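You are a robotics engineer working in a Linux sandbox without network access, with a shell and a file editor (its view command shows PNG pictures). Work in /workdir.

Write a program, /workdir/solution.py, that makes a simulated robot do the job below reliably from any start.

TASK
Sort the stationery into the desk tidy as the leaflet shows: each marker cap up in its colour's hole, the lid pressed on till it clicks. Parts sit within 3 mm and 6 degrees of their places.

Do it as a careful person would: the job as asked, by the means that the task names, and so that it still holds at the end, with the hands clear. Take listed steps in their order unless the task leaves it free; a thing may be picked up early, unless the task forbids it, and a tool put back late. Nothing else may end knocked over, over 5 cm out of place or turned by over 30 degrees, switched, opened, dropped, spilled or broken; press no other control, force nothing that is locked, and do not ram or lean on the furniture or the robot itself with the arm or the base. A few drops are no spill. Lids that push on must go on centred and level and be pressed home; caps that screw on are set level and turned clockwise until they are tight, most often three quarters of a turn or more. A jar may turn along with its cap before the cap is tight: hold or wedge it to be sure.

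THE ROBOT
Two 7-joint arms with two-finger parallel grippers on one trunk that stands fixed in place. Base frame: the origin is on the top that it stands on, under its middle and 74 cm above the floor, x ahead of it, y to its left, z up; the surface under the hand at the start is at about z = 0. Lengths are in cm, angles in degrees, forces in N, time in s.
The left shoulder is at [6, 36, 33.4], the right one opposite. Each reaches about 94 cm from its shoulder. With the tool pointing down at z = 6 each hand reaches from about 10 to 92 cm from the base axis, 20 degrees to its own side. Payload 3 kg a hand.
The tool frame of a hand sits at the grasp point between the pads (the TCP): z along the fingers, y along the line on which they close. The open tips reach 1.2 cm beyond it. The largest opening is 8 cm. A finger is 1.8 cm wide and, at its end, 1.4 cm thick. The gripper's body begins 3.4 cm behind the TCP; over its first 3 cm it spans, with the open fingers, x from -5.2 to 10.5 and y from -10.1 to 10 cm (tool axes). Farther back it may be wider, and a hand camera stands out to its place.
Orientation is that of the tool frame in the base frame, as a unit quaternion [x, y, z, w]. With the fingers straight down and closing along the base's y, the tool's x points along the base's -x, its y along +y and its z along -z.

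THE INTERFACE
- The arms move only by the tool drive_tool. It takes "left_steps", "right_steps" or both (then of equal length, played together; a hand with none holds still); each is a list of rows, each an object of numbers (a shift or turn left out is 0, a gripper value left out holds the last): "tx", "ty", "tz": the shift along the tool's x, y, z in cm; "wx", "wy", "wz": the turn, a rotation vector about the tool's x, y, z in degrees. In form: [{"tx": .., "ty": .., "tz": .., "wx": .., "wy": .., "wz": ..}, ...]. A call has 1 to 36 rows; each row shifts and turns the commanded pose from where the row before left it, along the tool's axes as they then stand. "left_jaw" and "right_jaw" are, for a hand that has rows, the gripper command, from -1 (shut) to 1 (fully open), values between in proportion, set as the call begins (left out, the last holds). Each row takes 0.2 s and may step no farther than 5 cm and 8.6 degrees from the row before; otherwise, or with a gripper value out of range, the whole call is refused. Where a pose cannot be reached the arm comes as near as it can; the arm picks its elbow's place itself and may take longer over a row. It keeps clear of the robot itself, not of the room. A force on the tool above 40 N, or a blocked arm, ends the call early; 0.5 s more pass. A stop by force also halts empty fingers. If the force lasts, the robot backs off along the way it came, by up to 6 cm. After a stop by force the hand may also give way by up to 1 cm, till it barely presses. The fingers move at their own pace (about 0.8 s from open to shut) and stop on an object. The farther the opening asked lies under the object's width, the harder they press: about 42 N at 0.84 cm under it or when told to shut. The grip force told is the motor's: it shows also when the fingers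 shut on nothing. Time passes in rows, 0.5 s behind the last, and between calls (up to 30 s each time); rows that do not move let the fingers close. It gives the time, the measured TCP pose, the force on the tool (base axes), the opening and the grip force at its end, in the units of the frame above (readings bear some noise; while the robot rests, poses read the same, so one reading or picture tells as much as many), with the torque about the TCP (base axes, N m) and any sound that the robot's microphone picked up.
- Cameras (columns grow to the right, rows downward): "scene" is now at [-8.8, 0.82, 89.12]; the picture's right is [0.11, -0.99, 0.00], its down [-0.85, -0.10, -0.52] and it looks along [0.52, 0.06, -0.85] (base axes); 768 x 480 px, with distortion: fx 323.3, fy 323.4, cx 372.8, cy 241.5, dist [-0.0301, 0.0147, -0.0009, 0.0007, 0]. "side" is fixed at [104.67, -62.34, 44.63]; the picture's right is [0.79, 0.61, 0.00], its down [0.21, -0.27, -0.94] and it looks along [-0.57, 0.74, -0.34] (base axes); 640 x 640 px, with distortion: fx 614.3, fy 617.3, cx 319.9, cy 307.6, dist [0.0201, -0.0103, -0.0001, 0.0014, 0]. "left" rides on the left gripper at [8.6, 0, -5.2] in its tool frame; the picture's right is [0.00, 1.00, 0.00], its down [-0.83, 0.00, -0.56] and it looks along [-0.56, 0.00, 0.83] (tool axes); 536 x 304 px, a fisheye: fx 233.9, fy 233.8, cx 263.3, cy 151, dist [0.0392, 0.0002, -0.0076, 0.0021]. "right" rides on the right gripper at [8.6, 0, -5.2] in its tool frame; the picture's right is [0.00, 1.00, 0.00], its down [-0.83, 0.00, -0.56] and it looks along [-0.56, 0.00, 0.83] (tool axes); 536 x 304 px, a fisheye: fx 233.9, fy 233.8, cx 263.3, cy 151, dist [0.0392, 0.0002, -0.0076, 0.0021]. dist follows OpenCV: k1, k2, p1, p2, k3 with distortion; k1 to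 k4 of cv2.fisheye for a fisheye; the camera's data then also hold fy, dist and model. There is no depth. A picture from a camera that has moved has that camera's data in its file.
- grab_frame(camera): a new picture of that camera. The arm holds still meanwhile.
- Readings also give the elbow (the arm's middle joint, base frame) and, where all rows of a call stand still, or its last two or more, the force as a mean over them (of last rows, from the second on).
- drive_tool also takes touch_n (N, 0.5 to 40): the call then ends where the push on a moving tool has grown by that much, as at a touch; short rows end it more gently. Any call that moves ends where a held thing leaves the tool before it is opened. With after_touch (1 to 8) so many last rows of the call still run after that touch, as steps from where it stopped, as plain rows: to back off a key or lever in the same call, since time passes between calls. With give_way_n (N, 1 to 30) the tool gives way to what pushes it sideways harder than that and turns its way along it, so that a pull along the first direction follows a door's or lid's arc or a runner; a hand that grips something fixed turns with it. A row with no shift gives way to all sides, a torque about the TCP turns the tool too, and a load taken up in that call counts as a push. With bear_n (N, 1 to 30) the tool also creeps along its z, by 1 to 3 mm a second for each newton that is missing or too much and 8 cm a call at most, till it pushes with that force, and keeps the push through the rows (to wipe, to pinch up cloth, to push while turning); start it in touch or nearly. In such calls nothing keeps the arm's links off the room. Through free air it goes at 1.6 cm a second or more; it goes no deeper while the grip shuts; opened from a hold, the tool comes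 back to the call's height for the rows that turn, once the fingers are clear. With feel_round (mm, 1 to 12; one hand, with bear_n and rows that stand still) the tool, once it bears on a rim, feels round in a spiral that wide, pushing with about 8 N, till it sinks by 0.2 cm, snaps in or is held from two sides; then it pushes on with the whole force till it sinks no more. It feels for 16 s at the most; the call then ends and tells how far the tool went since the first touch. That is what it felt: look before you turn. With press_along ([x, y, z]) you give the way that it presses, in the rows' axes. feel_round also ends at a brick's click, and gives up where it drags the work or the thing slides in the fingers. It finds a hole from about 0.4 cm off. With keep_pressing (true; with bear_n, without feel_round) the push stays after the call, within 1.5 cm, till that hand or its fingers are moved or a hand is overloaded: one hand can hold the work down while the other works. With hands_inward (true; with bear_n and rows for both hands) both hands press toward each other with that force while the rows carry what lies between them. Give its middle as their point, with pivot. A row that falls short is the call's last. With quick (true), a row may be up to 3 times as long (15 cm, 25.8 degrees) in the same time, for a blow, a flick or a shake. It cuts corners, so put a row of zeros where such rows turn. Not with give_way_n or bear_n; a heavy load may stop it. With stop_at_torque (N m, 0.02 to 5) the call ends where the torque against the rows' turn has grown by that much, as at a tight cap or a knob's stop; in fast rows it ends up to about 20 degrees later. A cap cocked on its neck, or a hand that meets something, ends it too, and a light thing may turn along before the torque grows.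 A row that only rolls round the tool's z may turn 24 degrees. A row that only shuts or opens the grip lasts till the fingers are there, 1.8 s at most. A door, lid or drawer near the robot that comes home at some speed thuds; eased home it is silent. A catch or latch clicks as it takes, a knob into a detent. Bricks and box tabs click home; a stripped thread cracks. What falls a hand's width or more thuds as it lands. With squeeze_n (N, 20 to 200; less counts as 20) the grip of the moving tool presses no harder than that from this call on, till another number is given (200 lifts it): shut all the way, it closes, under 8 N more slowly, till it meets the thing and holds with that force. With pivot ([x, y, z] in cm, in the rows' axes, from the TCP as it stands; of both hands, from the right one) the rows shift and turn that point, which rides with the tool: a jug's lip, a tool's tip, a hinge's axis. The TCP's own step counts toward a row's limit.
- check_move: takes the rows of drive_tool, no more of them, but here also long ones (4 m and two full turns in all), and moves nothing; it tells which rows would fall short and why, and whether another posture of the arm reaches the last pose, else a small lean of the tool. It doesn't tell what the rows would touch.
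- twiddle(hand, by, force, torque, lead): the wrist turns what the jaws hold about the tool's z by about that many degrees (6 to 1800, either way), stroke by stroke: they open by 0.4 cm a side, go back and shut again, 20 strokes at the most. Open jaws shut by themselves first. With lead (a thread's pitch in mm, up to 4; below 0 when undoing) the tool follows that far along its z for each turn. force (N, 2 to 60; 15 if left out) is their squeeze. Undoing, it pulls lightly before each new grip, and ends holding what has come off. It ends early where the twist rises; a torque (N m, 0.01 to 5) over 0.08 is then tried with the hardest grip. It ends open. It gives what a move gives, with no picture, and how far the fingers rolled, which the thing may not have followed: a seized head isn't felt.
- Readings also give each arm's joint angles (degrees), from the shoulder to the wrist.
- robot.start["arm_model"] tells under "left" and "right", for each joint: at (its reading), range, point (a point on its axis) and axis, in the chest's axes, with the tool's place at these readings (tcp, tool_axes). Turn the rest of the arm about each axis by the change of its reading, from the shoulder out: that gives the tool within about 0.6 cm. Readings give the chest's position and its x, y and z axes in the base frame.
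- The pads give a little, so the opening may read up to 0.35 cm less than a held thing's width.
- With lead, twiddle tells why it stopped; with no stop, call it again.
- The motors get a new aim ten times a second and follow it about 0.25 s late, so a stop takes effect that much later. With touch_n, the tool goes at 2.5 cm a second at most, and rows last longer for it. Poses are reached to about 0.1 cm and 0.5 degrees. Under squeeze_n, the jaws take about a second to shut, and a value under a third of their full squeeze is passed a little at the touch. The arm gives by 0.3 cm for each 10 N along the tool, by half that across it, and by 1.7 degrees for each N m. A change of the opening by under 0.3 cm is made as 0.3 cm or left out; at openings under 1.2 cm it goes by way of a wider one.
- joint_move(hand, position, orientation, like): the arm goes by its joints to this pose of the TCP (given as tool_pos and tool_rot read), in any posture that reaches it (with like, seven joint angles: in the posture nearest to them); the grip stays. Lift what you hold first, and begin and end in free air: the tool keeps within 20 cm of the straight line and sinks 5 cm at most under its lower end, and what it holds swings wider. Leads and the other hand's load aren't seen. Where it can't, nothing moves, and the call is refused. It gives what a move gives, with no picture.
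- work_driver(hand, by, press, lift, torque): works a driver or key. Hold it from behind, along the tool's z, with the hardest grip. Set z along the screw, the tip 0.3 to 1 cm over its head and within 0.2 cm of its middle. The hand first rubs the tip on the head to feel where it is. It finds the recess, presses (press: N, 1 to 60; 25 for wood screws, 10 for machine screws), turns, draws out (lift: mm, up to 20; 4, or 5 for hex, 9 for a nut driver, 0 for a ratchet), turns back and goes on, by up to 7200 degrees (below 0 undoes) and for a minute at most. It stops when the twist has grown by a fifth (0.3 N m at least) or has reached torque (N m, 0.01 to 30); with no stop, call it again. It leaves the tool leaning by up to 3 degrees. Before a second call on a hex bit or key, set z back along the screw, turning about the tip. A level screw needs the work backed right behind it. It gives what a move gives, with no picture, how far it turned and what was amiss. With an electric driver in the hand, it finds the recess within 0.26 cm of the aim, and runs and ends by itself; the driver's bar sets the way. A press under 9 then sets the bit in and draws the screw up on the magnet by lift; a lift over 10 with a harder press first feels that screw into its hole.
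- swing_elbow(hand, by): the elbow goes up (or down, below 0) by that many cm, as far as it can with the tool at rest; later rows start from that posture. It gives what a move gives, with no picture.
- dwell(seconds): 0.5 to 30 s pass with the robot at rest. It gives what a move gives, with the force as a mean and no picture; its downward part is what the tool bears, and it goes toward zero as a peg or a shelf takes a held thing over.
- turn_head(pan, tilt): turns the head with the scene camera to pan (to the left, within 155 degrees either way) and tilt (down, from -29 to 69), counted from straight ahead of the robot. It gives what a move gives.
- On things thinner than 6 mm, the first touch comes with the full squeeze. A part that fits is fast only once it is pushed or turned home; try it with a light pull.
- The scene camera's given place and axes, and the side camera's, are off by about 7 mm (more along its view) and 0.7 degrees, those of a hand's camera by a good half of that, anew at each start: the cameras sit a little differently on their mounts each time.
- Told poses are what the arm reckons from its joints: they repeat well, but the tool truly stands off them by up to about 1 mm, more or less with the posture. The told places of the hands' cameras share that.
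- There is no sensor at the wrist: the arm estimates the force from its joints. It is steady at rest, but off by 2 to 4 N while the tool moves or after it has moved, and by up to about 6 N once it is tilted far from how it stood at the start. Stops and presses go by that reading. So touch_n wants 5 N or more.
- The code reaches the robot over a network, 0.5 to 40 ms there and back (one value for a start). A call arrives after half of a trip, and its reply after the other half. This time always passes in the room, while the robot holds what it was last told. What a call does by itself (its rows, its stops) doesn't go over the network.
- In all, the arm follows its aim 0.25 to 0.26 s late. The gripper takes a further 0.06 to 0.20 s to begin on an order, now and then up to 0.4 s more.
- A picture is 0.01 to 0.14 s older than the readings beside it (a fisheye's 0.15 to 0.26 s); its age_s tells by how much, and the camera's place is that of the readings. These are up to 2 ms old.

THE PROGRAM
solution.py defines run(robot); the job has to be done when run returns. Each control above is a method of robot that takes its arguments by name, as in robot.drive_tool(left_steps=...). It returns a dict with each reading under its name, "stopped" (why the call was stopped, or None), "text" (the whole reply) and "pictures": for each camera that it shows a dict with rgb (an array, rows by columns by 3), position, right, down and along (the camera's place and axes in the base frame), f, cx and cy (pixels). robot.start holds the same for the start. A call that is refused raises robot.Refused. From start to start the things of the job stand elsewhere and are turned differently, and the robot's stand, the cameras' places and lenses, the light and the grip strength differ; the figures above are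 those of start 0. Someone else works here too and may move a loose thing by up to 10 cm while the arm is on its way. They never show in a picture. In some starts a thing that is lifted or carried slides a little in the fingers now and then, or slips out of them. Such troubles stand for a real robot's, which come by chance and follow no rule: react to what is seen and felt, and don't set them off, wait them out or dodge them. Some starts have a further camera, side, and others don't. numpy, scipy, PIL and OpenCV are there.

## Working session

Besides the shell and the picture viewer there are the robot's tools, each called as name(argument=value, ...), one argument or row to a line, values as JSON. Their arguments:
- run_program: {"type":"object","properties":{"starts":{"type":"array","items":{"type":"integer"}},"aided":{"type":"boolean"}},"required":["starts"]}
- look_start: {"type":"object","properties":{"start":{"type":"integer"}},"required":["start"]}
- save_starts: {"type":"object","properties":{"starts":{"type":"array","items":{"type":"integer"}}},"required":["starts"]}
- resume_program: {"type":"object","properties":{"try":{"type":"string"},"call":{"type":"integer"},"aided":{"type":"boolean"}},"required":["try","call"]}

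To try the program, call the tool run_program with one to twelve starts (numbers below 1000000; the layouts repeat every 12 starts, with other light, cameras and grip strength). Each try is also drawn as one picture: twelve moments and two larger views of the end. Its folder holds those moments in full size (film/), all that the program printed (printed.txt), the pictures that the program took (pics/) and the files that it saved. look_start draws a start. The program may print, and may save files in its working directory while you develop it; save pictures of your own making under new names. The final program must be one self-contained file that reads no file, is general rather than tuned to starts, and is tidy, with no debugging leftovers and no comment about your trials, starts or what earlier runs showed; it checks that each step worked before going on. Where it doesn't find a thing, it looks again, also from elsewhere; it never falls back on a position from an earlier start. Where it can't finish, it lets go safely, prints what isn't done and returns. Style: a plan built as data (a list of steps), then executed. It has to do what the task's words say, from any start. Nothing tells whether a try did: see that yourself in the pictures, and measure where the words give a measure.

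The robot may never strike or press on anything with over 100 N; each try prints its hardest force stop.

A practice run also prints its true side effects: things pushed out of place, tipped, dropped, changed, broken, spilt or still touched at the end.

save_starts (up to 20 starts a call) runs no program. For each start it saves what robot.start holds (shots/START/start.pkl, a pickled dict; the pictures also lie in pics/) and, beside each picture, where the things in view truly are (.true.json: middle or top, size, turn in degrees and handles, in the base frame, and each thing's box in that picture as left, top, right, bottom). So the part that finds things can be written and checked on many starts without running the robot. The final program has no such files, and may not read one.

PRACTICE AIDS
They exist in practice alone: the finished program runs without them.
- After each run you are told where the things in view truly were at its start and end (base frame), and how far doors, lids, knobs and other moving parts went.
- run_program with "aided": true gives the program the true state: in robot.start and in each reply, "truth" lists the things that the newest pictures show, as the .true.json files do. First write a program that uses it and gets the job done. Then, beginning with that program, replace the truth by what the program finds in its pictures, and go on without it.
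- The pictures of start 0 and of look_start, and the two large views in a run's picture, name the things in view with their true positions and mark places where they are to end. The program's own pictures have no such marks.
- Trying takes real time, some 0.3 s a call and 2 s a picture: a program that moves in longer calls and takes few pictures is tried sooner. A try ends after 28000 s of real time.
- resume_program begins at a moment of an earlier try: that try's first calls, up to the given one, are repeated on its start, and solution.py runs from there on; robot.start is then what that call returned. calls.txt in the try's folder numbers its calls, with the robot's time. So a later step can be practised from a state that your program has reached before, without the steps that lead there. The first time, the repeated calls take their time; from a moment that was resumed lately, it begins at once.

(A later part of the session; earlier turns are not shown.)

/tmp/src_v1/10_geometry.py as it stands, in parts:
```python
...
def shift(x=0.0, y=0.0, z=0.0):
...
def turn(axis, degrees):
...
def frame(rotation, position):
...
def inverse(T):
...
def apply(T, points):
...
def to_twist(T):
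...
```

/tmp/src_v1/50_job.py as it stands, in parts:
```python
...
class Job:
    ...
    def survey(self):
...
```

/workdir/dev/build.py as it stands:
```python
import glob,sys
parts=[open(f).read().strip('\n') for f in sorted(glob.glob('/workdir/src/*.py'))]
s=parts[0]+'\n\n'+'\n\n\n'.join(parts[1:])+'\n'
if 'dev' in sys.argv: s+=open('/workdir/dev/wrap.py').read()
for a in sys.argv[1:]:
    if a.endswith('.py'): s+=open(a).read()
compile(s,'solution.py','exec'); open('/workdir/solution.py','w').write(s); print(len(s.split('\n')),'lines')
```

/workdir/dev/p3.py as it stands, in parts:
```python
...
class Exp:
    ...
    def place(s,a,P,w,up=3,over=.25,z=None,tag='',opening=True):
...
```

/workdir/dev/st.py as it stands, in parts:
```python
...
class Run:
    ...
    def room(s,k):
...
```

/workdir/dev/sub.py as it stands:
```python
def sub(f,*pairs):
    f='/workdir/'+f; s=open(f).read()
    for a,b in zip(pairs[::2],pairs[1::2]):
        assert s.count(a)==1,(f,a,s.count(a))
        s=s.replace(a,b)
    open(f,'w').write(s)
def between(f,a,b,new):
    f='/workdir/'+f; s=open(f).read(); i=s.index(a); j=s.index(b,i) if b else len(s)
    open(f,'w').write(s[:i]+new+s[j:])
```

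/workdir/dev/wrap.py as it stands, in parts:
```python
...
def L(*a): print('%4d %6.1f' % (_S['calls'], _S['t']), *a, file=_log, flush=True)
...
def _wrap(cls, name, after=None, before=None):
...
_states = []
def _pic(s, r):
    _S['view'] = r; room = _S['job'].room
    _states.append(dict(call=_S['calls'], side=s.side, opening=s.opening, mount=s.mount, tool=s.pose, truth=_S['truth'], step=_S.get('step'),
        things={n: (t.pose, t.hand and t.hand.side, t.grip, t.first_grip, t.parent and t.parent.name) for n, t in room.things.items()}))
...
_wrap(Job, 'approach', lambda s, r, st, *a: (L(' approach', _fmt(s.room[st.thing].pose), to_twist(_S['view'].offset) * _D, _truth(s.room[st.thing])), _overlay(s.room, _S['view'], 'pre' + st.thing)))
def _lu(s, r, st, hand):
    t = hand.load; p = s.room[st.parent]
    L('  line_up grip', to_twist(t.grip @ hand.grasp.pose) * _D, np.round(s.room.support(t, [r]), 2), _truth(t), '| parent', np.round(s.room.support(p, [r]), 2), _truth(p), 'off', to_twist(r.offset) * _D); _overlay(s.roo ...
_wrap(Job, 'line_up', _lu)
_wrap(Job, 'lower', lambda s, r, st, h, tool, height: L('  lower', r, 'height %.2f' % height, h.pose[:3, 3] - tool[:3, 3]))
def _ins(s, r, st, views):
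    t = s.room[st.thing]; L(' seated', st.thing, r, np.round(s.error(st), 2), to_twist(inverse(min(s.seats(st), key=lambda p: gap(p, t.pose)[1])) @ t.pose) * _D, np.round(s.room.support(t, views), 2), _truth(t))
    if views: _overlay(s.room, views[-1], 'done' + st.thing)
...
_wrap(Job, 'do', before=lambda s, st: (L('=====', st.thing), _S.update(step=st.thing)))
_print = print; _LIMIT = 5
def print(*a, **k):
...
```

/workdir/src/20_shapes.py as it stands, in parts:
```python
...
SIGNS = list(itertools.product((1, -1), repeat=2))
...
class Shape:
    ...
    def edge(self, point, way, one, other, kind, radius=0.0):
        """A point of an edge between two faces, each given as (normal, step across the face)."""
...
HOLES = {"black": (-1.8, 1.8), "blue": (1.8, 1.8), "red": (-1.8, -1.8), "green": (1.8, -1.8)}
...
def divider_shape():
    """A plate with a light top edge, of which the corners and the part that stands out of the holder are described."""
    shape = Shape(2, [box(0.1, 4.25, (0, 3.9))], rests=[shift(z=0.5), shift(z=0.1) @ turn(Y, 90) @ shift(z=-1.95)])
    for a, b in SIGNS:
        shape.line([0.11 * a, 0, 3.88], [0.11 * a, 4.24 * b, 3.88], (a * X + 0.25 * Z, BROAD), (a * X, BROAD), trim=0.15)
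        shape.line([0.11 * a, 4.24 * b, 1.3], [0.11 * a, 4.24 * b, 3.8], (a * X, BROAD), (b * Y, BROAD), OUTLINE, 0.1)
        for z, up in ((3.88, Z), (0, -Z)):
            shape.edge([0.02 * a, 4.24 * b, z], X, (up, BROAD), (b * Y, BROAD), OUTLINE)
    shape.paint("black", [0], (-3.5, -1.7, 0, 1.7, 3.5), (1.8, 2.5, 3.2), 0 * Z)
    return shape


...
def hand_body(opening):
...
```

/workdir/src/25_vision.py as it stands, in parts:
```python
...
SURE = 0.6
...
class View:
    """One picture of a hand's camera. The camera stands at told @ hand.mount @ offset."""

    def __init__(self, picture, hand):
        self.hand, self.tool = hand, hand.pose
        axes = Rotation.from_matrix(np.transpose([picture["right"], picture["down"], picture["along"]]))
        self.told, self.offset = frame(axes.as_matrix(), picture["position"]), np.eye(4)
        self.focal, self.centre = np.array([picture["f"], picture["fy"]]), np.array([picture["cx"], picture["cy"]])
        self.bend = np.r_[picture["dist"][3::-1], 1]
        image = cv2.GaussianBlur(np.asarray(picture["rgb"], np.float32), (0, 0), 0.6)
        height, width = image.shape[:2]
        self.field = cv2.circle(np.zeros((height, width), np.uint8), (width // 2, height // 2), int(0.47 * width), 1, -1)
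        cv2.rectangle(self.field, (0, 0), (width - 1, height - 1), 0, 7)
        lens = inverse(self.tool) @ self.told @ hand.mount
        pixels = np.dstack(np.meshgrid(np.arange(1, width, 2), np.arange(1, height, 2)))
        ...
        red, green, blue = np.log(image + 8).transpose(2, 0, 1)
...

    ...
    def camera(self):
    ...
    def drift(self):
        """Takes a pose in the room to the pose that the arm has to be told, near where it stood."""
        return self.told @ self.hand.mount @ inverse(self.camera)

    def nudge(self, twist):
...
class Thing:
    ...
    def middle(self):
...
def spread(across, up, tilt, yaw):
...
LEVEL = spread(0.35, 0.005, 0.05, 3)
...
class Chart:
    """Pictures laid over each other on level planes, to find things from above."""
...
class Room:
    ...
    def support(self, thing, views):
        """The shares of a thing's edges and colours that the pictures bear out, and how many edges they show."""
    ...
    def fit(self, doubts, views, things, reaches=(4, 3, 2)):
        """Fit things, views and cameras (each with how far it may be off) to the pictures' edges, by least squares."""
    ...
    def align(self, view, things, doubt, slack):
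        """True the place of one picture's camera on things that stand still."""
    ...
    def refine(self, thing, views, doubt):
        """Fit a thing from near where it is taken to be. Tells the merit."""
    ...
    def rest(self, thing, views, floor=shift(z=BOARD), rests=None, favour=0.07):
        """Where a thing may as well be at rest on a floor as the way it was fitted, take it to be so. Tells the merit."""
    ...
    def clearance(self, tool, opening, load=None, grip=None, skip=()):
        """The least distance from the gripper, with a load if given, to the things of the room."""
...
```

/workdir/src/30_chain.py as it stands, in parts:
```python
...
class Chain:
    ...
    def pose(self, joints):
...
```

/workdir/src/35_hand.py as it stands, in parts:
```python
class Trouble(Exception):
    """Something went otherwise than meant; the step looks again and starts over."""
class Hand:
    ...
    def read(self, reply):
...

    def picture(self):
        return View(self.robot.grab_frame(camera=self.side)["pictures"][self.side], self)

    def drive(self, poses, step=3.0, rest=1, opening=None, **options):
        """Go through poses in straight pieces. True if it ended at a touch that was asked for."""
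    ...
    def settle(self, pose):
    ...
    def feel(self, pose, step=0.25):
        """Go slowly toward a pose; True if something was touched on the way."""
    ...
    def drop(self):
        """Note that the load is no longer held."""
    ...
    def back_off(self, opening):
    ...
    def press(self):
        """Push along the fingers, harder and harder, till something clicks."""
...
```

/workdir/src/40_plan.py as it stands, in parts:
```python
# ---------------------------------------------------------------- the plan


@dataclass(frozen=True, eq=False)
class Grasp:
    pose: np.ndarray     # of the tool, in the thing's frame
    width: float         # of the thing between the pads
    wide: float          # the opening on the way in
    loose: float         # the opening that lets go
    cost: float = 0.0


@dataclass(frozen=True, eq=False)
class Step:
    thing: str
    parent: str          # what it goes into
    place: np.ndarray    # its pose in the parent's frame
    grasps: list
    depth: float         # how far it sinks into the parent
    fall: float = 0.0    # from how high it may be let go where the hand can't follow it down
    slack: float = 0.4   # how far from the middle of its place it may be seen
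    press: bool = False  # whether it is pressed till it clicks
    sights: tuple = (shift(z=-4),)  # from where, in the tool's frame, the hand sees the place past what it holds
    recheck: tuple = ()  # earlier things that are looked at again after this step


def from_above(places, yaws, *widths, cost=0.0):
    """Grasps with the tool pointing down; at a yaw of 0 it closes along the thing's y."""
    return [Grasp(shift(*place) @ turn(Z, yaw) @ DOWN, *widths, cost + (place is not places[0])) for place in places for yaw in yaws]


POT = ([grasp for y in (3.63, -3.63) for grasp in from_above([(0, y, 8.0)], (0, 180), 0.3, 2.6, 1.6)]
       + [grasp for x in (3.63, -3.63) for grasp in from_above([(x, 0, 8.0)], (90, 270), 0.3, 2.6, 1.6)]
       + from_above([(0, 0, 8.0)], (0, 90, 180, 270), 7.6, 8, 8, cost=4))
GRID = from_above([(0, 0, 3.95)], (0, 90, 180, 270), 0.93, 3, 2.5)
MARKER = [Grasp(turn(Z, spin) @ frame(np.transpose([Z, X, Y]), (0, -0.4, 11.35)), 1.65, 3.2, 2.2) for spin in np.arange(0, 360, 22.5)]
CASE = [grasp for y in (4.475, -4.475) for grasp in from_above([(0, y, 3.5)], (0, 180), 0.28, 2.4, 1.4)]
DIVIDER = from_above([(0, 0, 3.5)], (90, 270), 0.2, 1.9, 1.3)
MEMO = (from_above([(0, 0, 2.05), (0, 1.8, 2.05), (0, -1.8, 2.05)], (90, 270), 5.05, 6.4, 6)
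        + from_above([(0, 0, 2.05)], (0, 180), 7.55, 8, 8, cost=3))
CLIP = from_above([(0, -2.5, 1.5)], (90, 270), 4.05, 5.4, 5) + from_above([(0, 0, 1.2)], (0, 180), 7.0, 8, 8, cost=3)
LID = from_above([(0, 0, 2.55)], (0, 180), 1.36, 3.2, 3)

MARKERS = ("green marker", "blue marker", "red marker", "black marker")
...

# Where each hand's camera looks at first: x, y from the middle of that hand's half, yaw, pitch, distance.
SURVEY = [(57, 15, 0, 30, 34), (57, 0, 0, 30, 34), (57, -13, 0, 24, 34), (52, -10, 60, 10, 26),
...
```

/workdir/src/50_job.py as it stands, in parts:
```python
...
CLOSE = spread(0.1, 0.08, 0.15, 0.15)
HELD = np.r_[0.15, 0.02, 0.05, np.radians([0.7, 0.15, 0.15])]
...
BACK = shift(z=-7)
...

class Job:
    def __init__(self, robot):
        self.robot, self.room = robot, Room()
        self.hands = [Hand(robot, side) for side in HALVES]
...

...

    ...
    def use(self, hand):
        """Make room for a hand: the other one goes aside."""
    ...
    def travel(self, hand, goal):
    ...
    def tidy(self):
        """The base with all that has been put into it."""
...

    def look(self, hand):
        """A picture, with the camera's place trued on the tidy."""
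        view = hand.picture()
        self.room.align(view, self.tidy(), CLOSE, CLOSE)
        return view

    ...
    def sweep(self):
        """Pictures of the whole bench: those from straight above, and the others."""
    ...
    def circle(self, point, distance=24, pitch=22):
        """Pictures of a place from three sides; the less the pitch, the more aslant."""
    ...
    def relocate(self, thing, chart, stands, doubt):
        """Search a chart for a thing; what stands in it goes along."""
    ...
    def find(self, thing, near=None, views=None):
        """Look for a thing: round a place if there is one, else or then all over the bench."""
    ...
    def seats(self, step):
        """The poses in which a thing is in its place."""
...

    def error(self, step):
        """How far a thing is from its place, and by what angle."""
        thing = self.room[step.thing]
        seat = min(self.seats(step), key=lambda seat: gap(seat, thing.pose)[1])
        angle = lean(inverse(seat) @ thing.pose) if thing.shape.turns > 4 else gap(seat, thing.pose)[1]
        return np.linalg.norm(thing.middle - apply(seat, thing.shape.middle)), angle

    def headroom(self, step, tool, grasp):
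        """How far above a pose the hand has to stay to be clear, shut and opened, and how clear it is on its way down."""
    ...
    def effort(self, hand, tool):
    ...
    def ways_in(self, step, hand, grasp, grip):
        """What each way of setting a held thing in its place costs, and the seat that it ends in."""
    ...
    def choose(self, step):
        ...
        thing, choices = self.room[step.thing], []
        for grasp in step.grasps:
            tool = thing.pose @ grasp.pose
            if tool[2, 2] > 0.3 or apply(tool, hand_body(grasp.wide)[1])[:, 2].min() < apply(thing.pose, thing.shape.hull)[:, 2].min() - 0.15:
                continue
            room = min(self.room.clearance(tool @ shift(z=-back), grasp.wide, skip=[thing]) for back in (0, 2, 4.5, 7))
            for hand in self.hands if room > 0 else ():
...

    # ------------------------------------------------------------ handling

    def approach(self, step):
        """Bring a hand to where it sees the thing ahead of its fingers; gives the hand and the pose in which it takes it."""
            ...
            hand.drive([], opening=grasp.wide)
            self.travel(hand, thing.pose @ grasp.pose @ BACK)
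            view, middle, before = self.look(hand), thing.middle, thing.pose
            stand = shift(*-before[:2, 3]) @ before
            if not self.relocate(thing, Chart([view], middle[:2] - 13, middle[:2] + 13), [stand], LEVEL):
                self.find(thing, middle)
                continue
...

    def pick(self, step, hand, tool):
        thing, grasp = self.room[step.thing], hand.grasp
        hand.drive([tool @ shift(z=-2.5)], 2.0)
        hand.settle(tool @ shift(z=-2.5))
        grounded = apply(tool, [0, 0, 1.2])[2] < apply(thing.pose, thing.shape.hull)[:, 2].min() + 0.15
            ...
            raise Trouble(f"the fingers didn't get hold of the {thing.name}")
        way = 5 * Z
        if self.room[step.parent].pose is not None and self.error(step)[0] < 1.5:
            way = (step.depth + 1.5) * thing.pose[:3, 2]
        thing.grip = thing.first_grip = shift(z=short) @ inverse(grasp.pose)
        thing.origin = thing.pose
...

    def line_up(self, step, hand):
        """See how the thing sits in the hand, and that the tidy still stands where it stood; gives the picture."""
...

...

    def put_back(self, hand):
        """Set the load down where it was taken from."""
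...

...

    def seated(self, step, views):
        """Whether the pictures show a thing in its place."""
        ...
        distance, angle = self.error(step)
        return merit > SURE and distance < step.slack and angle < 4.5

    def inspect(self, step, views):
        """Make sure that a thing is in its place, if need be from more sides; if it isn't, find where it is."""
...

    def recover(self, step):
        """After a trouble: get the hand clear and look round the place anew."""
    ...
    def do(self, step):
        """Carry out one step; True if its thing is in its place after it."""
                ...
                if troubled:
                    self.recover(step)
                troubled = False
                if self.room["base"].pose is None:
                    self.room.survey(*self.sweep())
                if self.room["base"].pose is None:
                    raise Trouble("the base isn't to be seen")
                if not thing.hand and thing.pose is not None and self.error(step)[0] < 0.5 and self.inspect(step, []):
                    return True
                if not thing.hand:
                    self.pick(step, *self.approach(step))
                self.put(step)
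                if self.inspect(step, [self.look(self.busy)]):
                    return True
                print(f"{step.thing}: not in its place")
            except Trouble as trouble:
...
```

View /tmp/m.jpg

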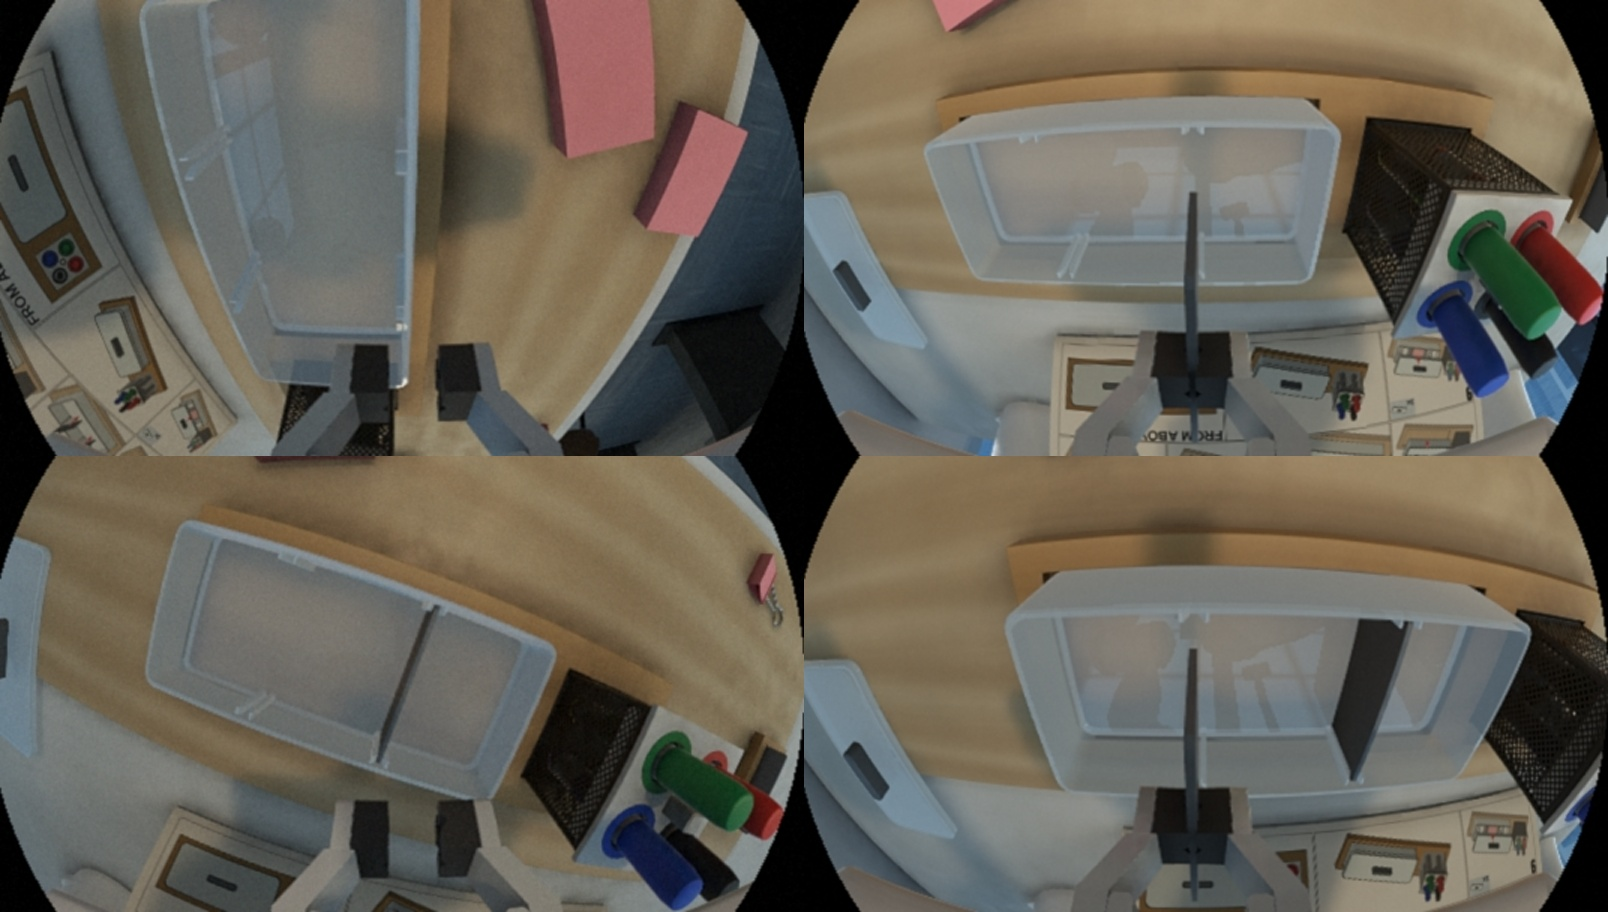

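```bash
cd /workdir && cat > /tmp/e.py <<'E'
exec(open('dev/sub.py').read())
# ---- views carry a drift
sub('src/25_vision.py',
'''    """One picture of a hand's camera. The camera stands at told @ hand.mount @ offset."""

    def __init__(self, picture, hand):
        self.hand, self.tool = hand, hand.pose
''','''    """One picture of a hand's camera. The camera stands at told @ hand.mount @ offset, with a known drift taken out of told."""

    def __init__(self, picture, hand, drift=shift()):
        self.hand, self.tool, self.known_drift = hand, inverse(drift) @ hand.pose, drift
''',
'''        self.told, self.offset = frame(axes.as_matrix(), picture["position"]), np.eye(4)
''','''        self.told, self.offset = inverse(drift) @ frame(axes.as_matrix(), picture["position"]), np.eye(4)
''',
'''        return self.told @ self.hand.mount @ inverse(self.camera)
''','''        return self.known_drift @ self.told @ self.hand.mount @ inverse(self.camera)
''')
sub('src/35_hand.py',
'''    def picture(self):
        return View(self.robot.grab_frame(camera=self.side)["pictures"][self.side], self)
''','''    def picture(self, drift=shift()):
        return View(self.robot.grab_frame(camera=self.side)["pictures"][self.side], self, drift)
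''')
sub('src/20_shapes.py','shape.edge([0.02 * a, 4.24 * b, z]','shape.edge([0.02 * a, 4.14 * b, z]')
# ---- plan
between('src/40_plan.py','@dataclass(frozen=True, eq=False)\nclass Grasp','# Where each hand','''@dataclass(frozen=True, eq=False)
class Grasp:
    pose: np.ndarray     # of the tool, in the thing's frame
    width: float = 0.0   # of the thing between the pads; with none, the shut fingertips are laid on it to slide it
    wide: float = 0.0    # the opening on the way in
    loose: float = 0.0   # the opening that lets go
    cost: float = 0.0


@dataclass(frozen=True, eq=False)
class Step:
    thing: str
    parent: str          # what it goes into
    place: np.ndarray    # its pose in the parent's frame
    grasps: list
    entries: list        # the ways in that are tried in turn, each a list of poses in the frame of its place
    depth: float         # how far it has to be raised to be clear of what stands round its place
    fall: float = 0.0    # from how high it may be let go where the hand can't follow it down
    snug: bool = True    # whether its place holds it where it belongs once it is down
    press: bool = False  # whether it is pressed till it clicks
    peeks: tuple = (BACK,)            # from where, in the tool's frame, the hand looks at the thing before it takes it
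    sights: tuple = (shift(z=-4),)    # from where the hand sees the place past what it holds
    recheck: tuple = ()  # earlier things that are looked at again after this step


def from_above(places, yaws, *widths, cost=0.0):
    """Grasps with the tool pointing down; at a yaw of 0 it closes along the thing's y."""
    return [Grasp(shift(*place) @ turn(Z, yaw) @ DOWN, *widths, cost=cost + (place is not places[0])) for place in places for yaw in yaws]


def straight(*offsets):
    """Ways in that go straight down, each this far beside the middle of the place."""
    return [[shift(*offset)] for offset in offsets]


def corner_first(half_x, half_y, depth, corners, beside=0.0):
    """Ways in on which one corner dips in with room to spare and slides out to the walls; then the thing is levelled."""
    ways = []
    for a, b in corners:
        corner = shift(a * half_x, b * half_y)
        tilt = corner @ turn(Y, 20 * a / half_x) @ turn(X, -20 * b / half_y) @ inverse(corner)
        stops = (-0.3, depth + 0.5, tilt), (-0.3, depth - 0.4, tilt), (0.2, depth - 0.4, tilt), (0.2, depth - 0.4, shift()), (0.1, 0, shift())
        ways.append([shift(beside + a * out, b * out, z) @ pose for out, z, pose in stops])
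    return ways


def either_side(y, z):
    return shift(0, y, z), shift(0, -y, z)


POT = ([grasp for y in (3.63, -3.63) for grasp in from_above([(0, y, 8.0)], (0, 180), 0.3, 2.6, 1.6)]
       + [grasp for x in (3.63, -3.63) for grasp in from_above([(x, 0, 8.0)], (90, 270), 0.3, 2.6, 1.6)]
       + from_above([(0, 0, 8.0)], (0, 90, 180, 270), 7.6, 8, 8, cost=4))
GRID = from_above([(0, 0, 3.95)], (0, 90, 180, 270), 0.93, 3, 2.5)
MARKER = ([Grasp(turn(Z, spin) @ frame(np.transpose([Z, X, Y]), (0, -0.4, 11.35)), 1.65, 3.2, 2.2) for spin in np.arange(0, 360, 22.5)]
          + from_above([(0, 0, 12.9)], range(0, 360, 45), 1.65, 2.4, 2.2, cost=4))
CASE = [grasp for y in (4.475, -4.475) for grasp in from_above([(0, y, 3.5)], (0, 180), 0.28, 2.4, 1.4)]
DIVIDER = from_above([(0, 0, 3.5)], (90, 270), 0.2, 1.9, 1.3)
MEMO = (from_above([(0, 0, 2.05), (0, 1.8, 2.05), (0, -1.8, 2.05)], (90, 270), 5.05, 6.4, 6)
        + from_above([(0, 0, 2.05)], (0, 180), 7.55, 8, 8, cost=3) + from_above([(0, 0, 2.9)], (0, 90, 180, 270)))
CLIP = (from_above([(0, -2.5, 1.5)], (90, 270), 4.05, 5.4, 5) + from_above([(0, 0, 1.2)], (0, 180), 7.0, 8, 8, cost=3)
        + from_above([(0, -0.4, 2.25)], (0, 180)))
LID = from_above([(0, 0, 2.55)], (0, 180), 1.36, 3.2, 3)

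MARKERS = ("green marker", "blue marker", "red marker", "black marker")
ROUND = straight((0, 0), (0, 0), (0, 0.2), (0, -0.2), (0.2, 0), (-0.2, 0), *(np.multiply(SIGNS, 0.2)))
INTO_SLOT = straight((0, 0)) + [way for count, beside in enumerate((0, 0.12, -0.12, 0, 0.25, -0.25))
                                for way in corner_first(1, 4.25, 4.2, [(0, (-1) ** count)], beside)]

PLAN = [
    Step("pot", "base", shift(-11.8, 0, 1.0), POT, ROUND[:1] + corner_first(3.75, 3.75, 0.8, SIGNS), depth=0.8),
    Step("grid", "pot", shift(z=6.8), GRID, ROUND, depth=2.2, snug=False),
    *(Step(name, "grid", shift(*HOLES[name.split()[0]], -6.4), MARKER, ROUND, depth=13.6, sights=(shift(z=-10) @ turn(Y, -30),),
           recheck=MARKERS if name == MARKERS[-1] else ()) for name in MARKERS),
    Step("case", "base", shift(5.2, 0, 1.0), CASE, ROUND[:1] + corner_first(10.2, 4.6, 0.8, SIGNS), depth=0.8, sights=either_side(7, -4)),
    Step("first divider", "case", shift(-3.76, 0, 0.4), DIVIDER, INTO_SLOT, depth=4.2, fall=2.8, peeks=either_side(6, -7)),
    Step("second divider", "case", shift(3.76, 0, 0.4), DIVIDER, INTO_SLOT, depth=4.2, fall=2.8, peeks=either_side(6, -7)),
    Step("first memo block", "case", shift(z=0.4), MEMO, ROUND, depth=4.2, fall=4.0, snug=False),
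    Step("second memo block", "case", shift(z=2.1), MEMO, ROUND, depth=2.5, fall=4.0, snug=False),
    Step("pink clip", "case", shift(-6.9, 0, 0.4), CLIP, straight((0, -0.1), (0, 0)), depth=4.2, fall=4.8, snug=False),
    Step("green clip", "case", shift(6.9, 0, 0.4), CLIP, straight((0, -0.1), (0, 0)), depth=4.2, fall=4.8, snug=False),
    Step("lid", "case", shift(z=3.8), LID, ROUND, depth=0.8, press=True, sights=either_side(9, -4), recheck=MARKERS),
]

''')
sub('src/40_plan.py','the plan\n\n\n','the plan\n\nBACK = shift(z=-7)\n\n\n')
# ---- job
J='src/50_job.py'
between(J,'HELD = ','\n\nclass Job','''HELD = np.r_[0.08, 0.02, 0.05, np.radians([0.7, 0.15, 0.15])]
SLID = np.r_[0.5, 0.02, 0.5, np.radians([0.7, 7, 0.3])]
''')
sub(J,'''    def look(self, hand):
        """A picture, with the camera's place trued on the tidy."""
        view = hand.picture()
''','''    def look(self, hand, drift=shift()):
        """A picture, with the camera's place trued on the tidy."""
        view = hand.picture(drift)
''',
'''    def error(self, step):
        """How far a thing is from its place, and by what angle."""
        thing = self.room[step.thing]
        seat = min(self.seats(step), key=lambda seat: gap(seat, thing.pose)[1])
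''','''    def seat_like(self, step, pose):
        return min(self.seats(step), key=lambda seat: gap(seat, pose)[1])

    def error(self, step):
        """How far a thing is from its place, and by what angle."""
        thing = self.room[step.thing]
        seat = self.seat_like(step, thing.pose)
''',
'''        for grasp in step.grasps:
            tool = thing.pose @ grasp.pose
            if tool[2, 2] > 0.3 or apply(tool, hand_body(grasp.wide)[1])[:, 2].min() < apply(thing.pose, thing.shape.hull)[:, 2].min() - 0.15:
                continue
''','''        foot, nearly = apply(thing.pose, thing.shape.hull)[:, 2].min(), np.less(self.error(step), (1.3, 25)).all()
        for grasp in step.grasps:
            tool = thing.pose @ grasp.pose
            if tool[2, 2] > 0.3 or apply(tool, hand_body(grasp.wide)[1])[:, 2].min() < foot - 0.15 or not (grasp.width or nearly):
                continue
''',
'''    # ------------------------------------------------------------ handling
''','''    def vantage(self, hand, tool, sights):
        """Of the poses from which a hand may look, the easiest and clearest; a load held by its side goes out of the way."""
        def cost(sight):
            load = (hand.load, hand.load.grip) if hand.load else ()
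            aside = sight[1, 3] * load[1][1, 3] if load else 0
            return self.effort(hand, tool @ sight) - self.room.clearance(tool @ sight, hand.opening, *load) - aside / 4

        return tool @ min(sights, key=cost)

    # ------------------------------------------------------------ handling
''',
'self.travel(hand, thing.pose @ grasp.pose @ BACK)','self.travel(hand, self.vantage(hand, thing.pose @ grasp.pose, step.peeks))',
'''            stand = shift(*-before[:2, 3]) @ before
            if not self.relocate(thing, Chart([view], middle[:2] - 13, middle[:2] + 13), [stand], LEVEL):
''','''            chart = Chart([view], middle[:2] - 13, middle[:2] + 13)
            if not self.relocate(thing, chart, [shift(*-before[:2, 3]) @ before], LEVEL):
''',
'hand.drive([tool @ shift(z=-2.5)], 2.0)\n','hand.drive([tool @ BACK, tool @ shift(z=-2.5)], 2.0)\n',
'''        way = 5 * Z
        if self.room[step.parent].pose is not None and self.error(step)[0] < 1.5:
            way = (step.depth + 1.5) * thing.pose[:3, 2]
''','''        way = (step.depth + 1.5) * thing.pose[:3, 2] if self.error(step)[0] < 1.5 else 5 * Z
''')
between(J,'    def line_up','    def put_back','''    def slide(self, step, hand, tool):
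        """Set right a thing that lies a little off its place, with the shut fingertips on its top."""
        thing = self.room[step.thing]
        seat = self.seat_like(step, thing.pose)
        goal = tool @ inverse(thing.pose @ hand.grasp.pose) @ seat @ hand.grasp.pose
        hand.settle(tool @ shift(z=-1))
        if hand.feel(tool @ shift(z=0.5), 0.1):
            hand.drive([], rest=4, bear_n=7)
            hand.drive([goal @ inverse(tool) @ hand.pose], 0.05, rest=2, bear_n=7)
            thing.pose = seat
        hand.back_off(0)

    def line_up(self, step, hand, drift):
        """See how the thing sits in the hand and where its place is; gives the drift of the arm from that place."""
        thing, parent, view = hand.load, self.room[step.parent], self.look(hand, drift)
        fits = []
        for doubt, favour in ((HELD, 0.25), (SLID, 0)):
            thing.grip = thing.first_grip
            fits.append((self.room.refine(thing, [view], doubt) + favour, thing.grip))
        thing.grip = max(fits, key=lambda fit: fit[0])[1]
        edges, _, counts = np.transpose([self.room.support(part, [view]) for part in self.tidy()])
        if counts.sum() > 25 and np.average(edges, weights=counts) < 0.55:
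            raise Trouble("the tidy isn't where it was")
        before = parent.pose
        self.room.fit({parent: spread(0.05, 0.005, 0.05, 0.4)}, [view], [parent], (3, 2))
        seen, parent.pose = parent.pose, before
        return view.drift @ seen @ inverse(before)

    def put(self, step):
        thing = self.room[step.thing]
        hand, hover, drift = thing.hand, shift(z=max(step.depth, step.fall) + 1), shift()
        ways = self.ways_in(step, hand, hand.grasp, thing.grip)
        if not ways:
            self.put_back(hand)
            raise Trouble(f"the {thing.name} can't be set in as it was held")
        seat = self.seats(step)[min(ways)[1]]
        self.use(hand)
        self.travel(hand, self.vantage(hand, hover @ seat @ inverse(thing.grip), step.sights))
        for entry in step.entries:
            for _ in range(3):
                drift = self.line_up(step, hand, drift)
                tools = [drift @ seat @ pose @ inverse(thing.grip) for pose in entry]
                distance, angle = gap(hand.pose, hover @ tools[-1])
                hand.settle(hover @ tools[-1])
                if distance < 0.5 and angle < 1.5:
                    break
            height, hand.clicked = min(self.headroom(step, seat @ inverse(thing.grip), hand.grasp)[0], step.fall), False
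            if self.lower(step, hand, tools, height) and (not step.press or hand.press()):
                break
            hand.drive([hover @ tools[-1]], 1.0, rest=2)
        else:
            raise Trouble(f"the {thing.name} doesn't go in")
        hand.drop()
        thing.pose, thing.parent = seat, self.room[step.parent]
        hand.back_off(hand.grasp.loose)
        if len(entry) > 1:
            self.find(self.room["base"], self.room["base"].middle)

    def lower(self, step, hand, tools, height):
        """Lower a thing into its place, or to a height above it; False if it is held up."""
        *way, tool = tools
        if way:
            hand.drive(way[:1], 0.5, rest=2)
            if hand.feel(way[1], 0.2):
                return False
            hand.drive(way[2:], 0.15, rest=2)
        if height:
            touched = hand.feel(shift(z=height) @ tool, 0.3)
        else:
            touched = step.depth > 2 and hand.feel(shift(z=1) @ tool, 0.4)
            touched = touched or hand.feel(shift(z=-0.25) @ tool, 0.2)
        return not touched or hand.pose[2, 3] - tool[2, 3] < (height + 0.3 if height else min(0.7, step.depth / 2))

''')
sub(J,'''        return merit > SURE and distance < step.slack and angle < 4.5
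''','''        if merit < SURE or distance > (0.4 if step.snug else 0.22) or angle > 4:
            return False
        if step.snug:
            thing.pose = self.seat_like(step, thing.pose)
        return True
''',
'''                if not thing.hand and thing.pose is not None and self.error(step)[0] < 0.5 and self.inspect(step, []):
                    return True
                if not thing.hand:
                    self.pick(step, *self.approach(step))
                self.put(step)
                if self.inspect''','''                if not thing.hand:
                    hand, tool = self.approach(step)
                    (self.pick if hand.grasp.width else self.slide)(step, hand, tool)
                if thing.hand:
                    self.put(step)
                if self.inspect''',
'''                    self.recover(step)
                troubled = False
''','''                    self.recover(step)
                    if not thing.hand and thing.pose is not None and self.error(step)[0] < 0.5 and self.inspect(step, []):
                        return True
                troubled = False
''')
E
python3 /tmp/e.py && grep -n "def do" -A32 src/50_job.py
```

```text
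383:    def do(self, step):
384-        """Carry out one step; True if its thing is in its place after it."""
385-        thing, troubled = self.room[step.thing], False
386-        for _ in range(6):
387-            try:
388-                if troubled:
389-                    self.recover(step)
390-                    if not thing.hand and thing.pose is not None and self.error(step)[0] < 0.5 and self.inspect(step, []):
391-                        return True
392-                troubled = False
393-                if self.room["base"].pose is None:
394-                    self.room.survey(*self.sweep())
395-                if self.room["base"].pose is None:
396-                    raise Trouble("the base isn't to be seen")
397-                if not thing.hand:
398-                    hand, tool = self.approach(step)
399-                    (self.pick if hand.grasp.width else self.slide)(step, hand, tool)
400-                if thing.hand:
401-                    self.put(step)
402-                if self.inspect(step, [self.look(self.busy)]):
403-                    return True
404-                print(f"{step.thing}: not in its place")
405-            except Trouble as trouble:
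406-                print(f"{step.thing}: {trouble}")
407-                troubled = True
408-        return False
409-
410-    def recheck(self, names):
411-        """Look at things that were done before, and do over what has been upset."""
412-        steps, views = [step for step in PLAN if step.thing in names], []
413-        with contextlib.suppress(Trouble):
414-            views = self.circle(self.room["grid"].middle + 3 * Z, 18, 0) if steps else []
415-        for view in views:
```

```bash
cd /workdir && cat > /tmp/e.py <<'E'
exec(open('dev/sub.py').read())
J='src/50_job.py'
between(J,'    def seated','    def recover','''    def seated(self, step, views, slack=0.3):
        """Whether the pictures show a thing in its place; one that has room there may lie off it by the slack."""
        thing = self.room[step.thing]
        self.room.refine(thing, views, spread(0.2, 0.2, 1.5, 2))
        merit = self.room.rest(thing, views, self.seats(step)[0], [shift()], 0.15)
        distance, angle = self.error(step)
        if merit < SURE or distance > (0.4 if step.snug else slack) or angle > 4:
            return False
        if step.snug:
            thing.pose = self.seat_like(step, thing.pose)
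        return True

    def inspect(self, step, slack):
        """Make sure that a thing is in its place, if need be from more sides; if it isn't, find where it is."""
        thing = self.room[step.thing]
        pose, thing.parent = thing.pose, None
        views = [self.look(self.busy)]
        if not self.seated(step, views, slack - 0.05):
            thing.pose = pose
            top = apply(pose, thing.shape.hull)[:, 2].max()
            views = self.circle([*thing.middle[:2], top], 17, 22 if top < 8 else 0)
            for view in views:
                self.room.align(view, self.tidy(), CLOSE, CLOSE)
            if not self.seated(step, views, slack):
                print(f"{step.thing}: not in its place")
                if self.room.refine(thing, views, spread(0.5, 0.5, 5, 6)) < SURE + 0.1:
                    self.find(thing, thing.middle, views)
                return False
        thing.parent = self.room[step.parent]
        return True

''')
between(J,'    def do(','    def recheck','''    def do(self, step):
        """Carry out one step; True if its thing is seen in its place after it."""
        thing, troubled = self.room[step.thing], False
        for attempt in range(8):
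            try:
                if troubled:
                    self.recover(step)
                troubled = False
                if self.room["base"].pose is None:
                    self.room.survey(*self.sweep())
                if self.room["base"].pose is None:
                    raise Trouble("the base isn't to be seen")
                if not thing.hand:
                    if thing.pose is not None and self.error(step)[0] < 0.5 and self.inspect(step, min(0.3, 0.17 + 0.04 * attempt)):
                        return True
                    hand, tool = self.approach(step)
                    (self.pick if hand.grasp.width else self.slide)(step, hand, tool)
                if thing.hand:
                    self.put(step)
            except Trouble as trouble:
                print(f"{step.thing}: {trouble}")
                troubled = True
        return False

''')
W='dev/wrap.py'
sub(W,"def _pic(s, r):","def _pic(s, r, *a):",
"def _lu(s, r, st, hand):\n    t = hand.load; p = s.room[st.parent]\n","def _lu(s, dr, st, hand, d0):\n    t = hand.load; p = s.room[st.parent]; r = _S['view']; at = shift(*t.pose[:3, 3]) if 0 else shift(*p.middle); _states[-1].update(drift=dr, fitted=t.grip)\n",
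"'off', to_twist(r.offset) * _D); _overlay","'drift', to_twist(inverse(at) @ dr @ at) * _D); _overlay",
"lambda s, r, st, h, tool, height: L('  lower', r, 'height %.2f' % height, h.pose[:3, 3] - tool[:3, 3]))","lambda s, r, st, h, tool, height: L('  lower', r, 'entry', len(tool), 'height %.2f' % height, h.pose[:3, 3] - tool[-1][:3, 3]))",
"def _ins(s, r, st, views):\n    t = s.room[st.thing]; L(' seated', st.thing, r, np.round(s.error(st), 2),","_wrap(Job, 'error', lambda s, r, st: _S.update(err=r))\ndef _ins(s, r, st, views, *a):\n    t = s.room[st.thing]; L(' seated', st.thing, r, len(views), np.round(_S['err'], 2),",
"_LIMIT = 5","_LIMIT = 8")
E
python3 /tmp/e.py && python3 dev/build.py dev && python3 dev/t9.py 123 127 | cut -c1-170
```

```text
1599 lines
[-164.  -99. -164.    6. -164.  -33. -209.] [164.  99. 164. 174. 164. 179. 119.]
== 123
pot                right g4  pick [ 20   3   8 161  -2  15 -77] 2.3 room 5.0 put [ 29  25  10 123  -8  32 -45] 1.0 h0.0
grid               right g3  pick [ 18  28   6 129  -6  23 -51] 0.9 room 3.4 put [ 31  18  10 129  -6  33  46] 1.4 h0.0
green marker       left  g0  pick [ 26  39   4 113  -5  28  26] 2.4 room 0.8 put [  9  59  16  79  42 114  38] 3.7 h0.0
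blue marker        left  g0  pick [ 23  36   3 118  -4  25  33] 1.3 room 2.5 put [  4  29  15 138 105  79  11] 7.7 h0.0
red marker         right g0  pick [ 25  38   4 115  -5  27  26] 1.2 room 2.5 put [  2  48  17 101  57  97  33] 4.5 h0.0
black marker       right g0  pick [  24   53    7   86   -8   42 -142] 1.5 room 3.3 put [  4  29  15 138 106  79  11] 7.7 h0.0
case               left  g0  pick [ -4  16  -2 154   4  10  -9] 1.4 room 1.7 put [ 16  22   5 138  -7  19 -62] 1.1 h0.0
first divider      right g1  pick [ 11  17   1 149  -1  13  14] 1.4 room 0.8 put [  39   39   12  106  -13   36 -121] 3.9 h2.3
second divider     right g1  pick [ 15  18   2 147  -3  14  20] 1.4 room 1.3 put [  45   48   11   90  -12   44 -118] 3.0 h0.0
first memo block   left  g1  pick [  7  36   1 116  -1  27  22] 0.9 room 2.2 put [ 20  20   4 146  -6  14  29] 4.8 h3.2
second memo block  left  g1  pick [ 14  37   3 114  -3  29  10] 0.9 room 1.4 put [ 19  17   5 146  -5  16  29] 3.0 h1.5
pink clip          left  g3  pick [40 73  4 48 -4 60 22] 2.2 room 5.0 put [ 25  25   6 139 -10  16 -50] 9.6 h4.4
green clip         left  g1  pick [ -2  38   0 115   0  27 -65] 0.7 room 5.0 put [ 13  21   2 146  -4  13  18] 7.5 h4.1
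lid                left  g0  pick [-14  20  -4 149   7  11 -25] 1.4 room 5.0 put [ 18  13   6 147  -5  20 -62] 1.1 h0.0
== 127
pot                left  g5  pick [ 37  29  10 118  -9  34 -29] 1.2 room 4.5 put [  8  12   4 145  -2  23 -89] 1.0 h0.0
grid               left  g1  pick [ 36  43   8 100  -9  38 -52] 1.1 room 4.9 put [  9   3   3 152   0  25   0] 1.0 h0.0
green marker       left  g0  pick [ 22  36   3 119  -4  25  22] 1.2 room 0.8 put [ 40  33   3 128 -62 101 -16] 4.0 h0.0
blue marker        left  g0  pick [ 19  34   2 123  -3  23  28] 1.2 room 2.8 put [ 23  58   0  77 -17 134 -12] 3.2 h0.0
red marker         left  g0  pick [ 32  44   4 102  -6  34  46] 1.5 room 2.6 put [-21  33   3 128  60  99  17] 4.2 h0.0
black marker       left  g0  pick [  22   51    7   90   -8   40 -152] 1.5 room 3.3 put [-10  51   5  90  31 122  22] 3.8 h0.0
case               left  g0  pick [-10  17  -4 152   6  11 -17] 1.4 room 1.7 put [ 23  24   8 136  -9  21 -64] 1.2 h0.0
first divider      right g1  pick [ 16  19   2 147  -3  14  21] 1.4 room 1.1 put [  40   38   12  108  -13   35 -107] 3.9 h2.3
second divider     right g1  pick [ 21  21   2 142 -16  20  38] 1.6 room 0.9 put [  36   30   12  123  -13   28 -109] 1.6 h0.0
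first memo block   left  g1  pick [  1  41   0 106  -1  32 -80] 0.7 room 4.4 put [ 27  21   5 144  -7  15  27] 4.9 h3.2
second memo block  left  g1  pick [  8  41   3 107  -4  32 -79] 0.7 room 5.0 put [ 26  18   7 144  -7  17  26] 3.1 h1.5
pink clip          right g3  pick [ 20  43   3 105  -4  32  46] 1.3 room 5.0 put [ 44  45  10 100 -12  37 -17] 10.6 h4.4
green clip         left  g1  pick [ -6  38   0 114   1  28 -71] 0.7 room 5.0 put [  30   23   10  142  -15   16 -139] 8.1 h4.1
lid                left  g0  pick [-19  21  -5 146   8  13 -32] 1.4 room 4.7 put [ 24  15   9 145  -7  21 -64] 1.2 h0.0
```

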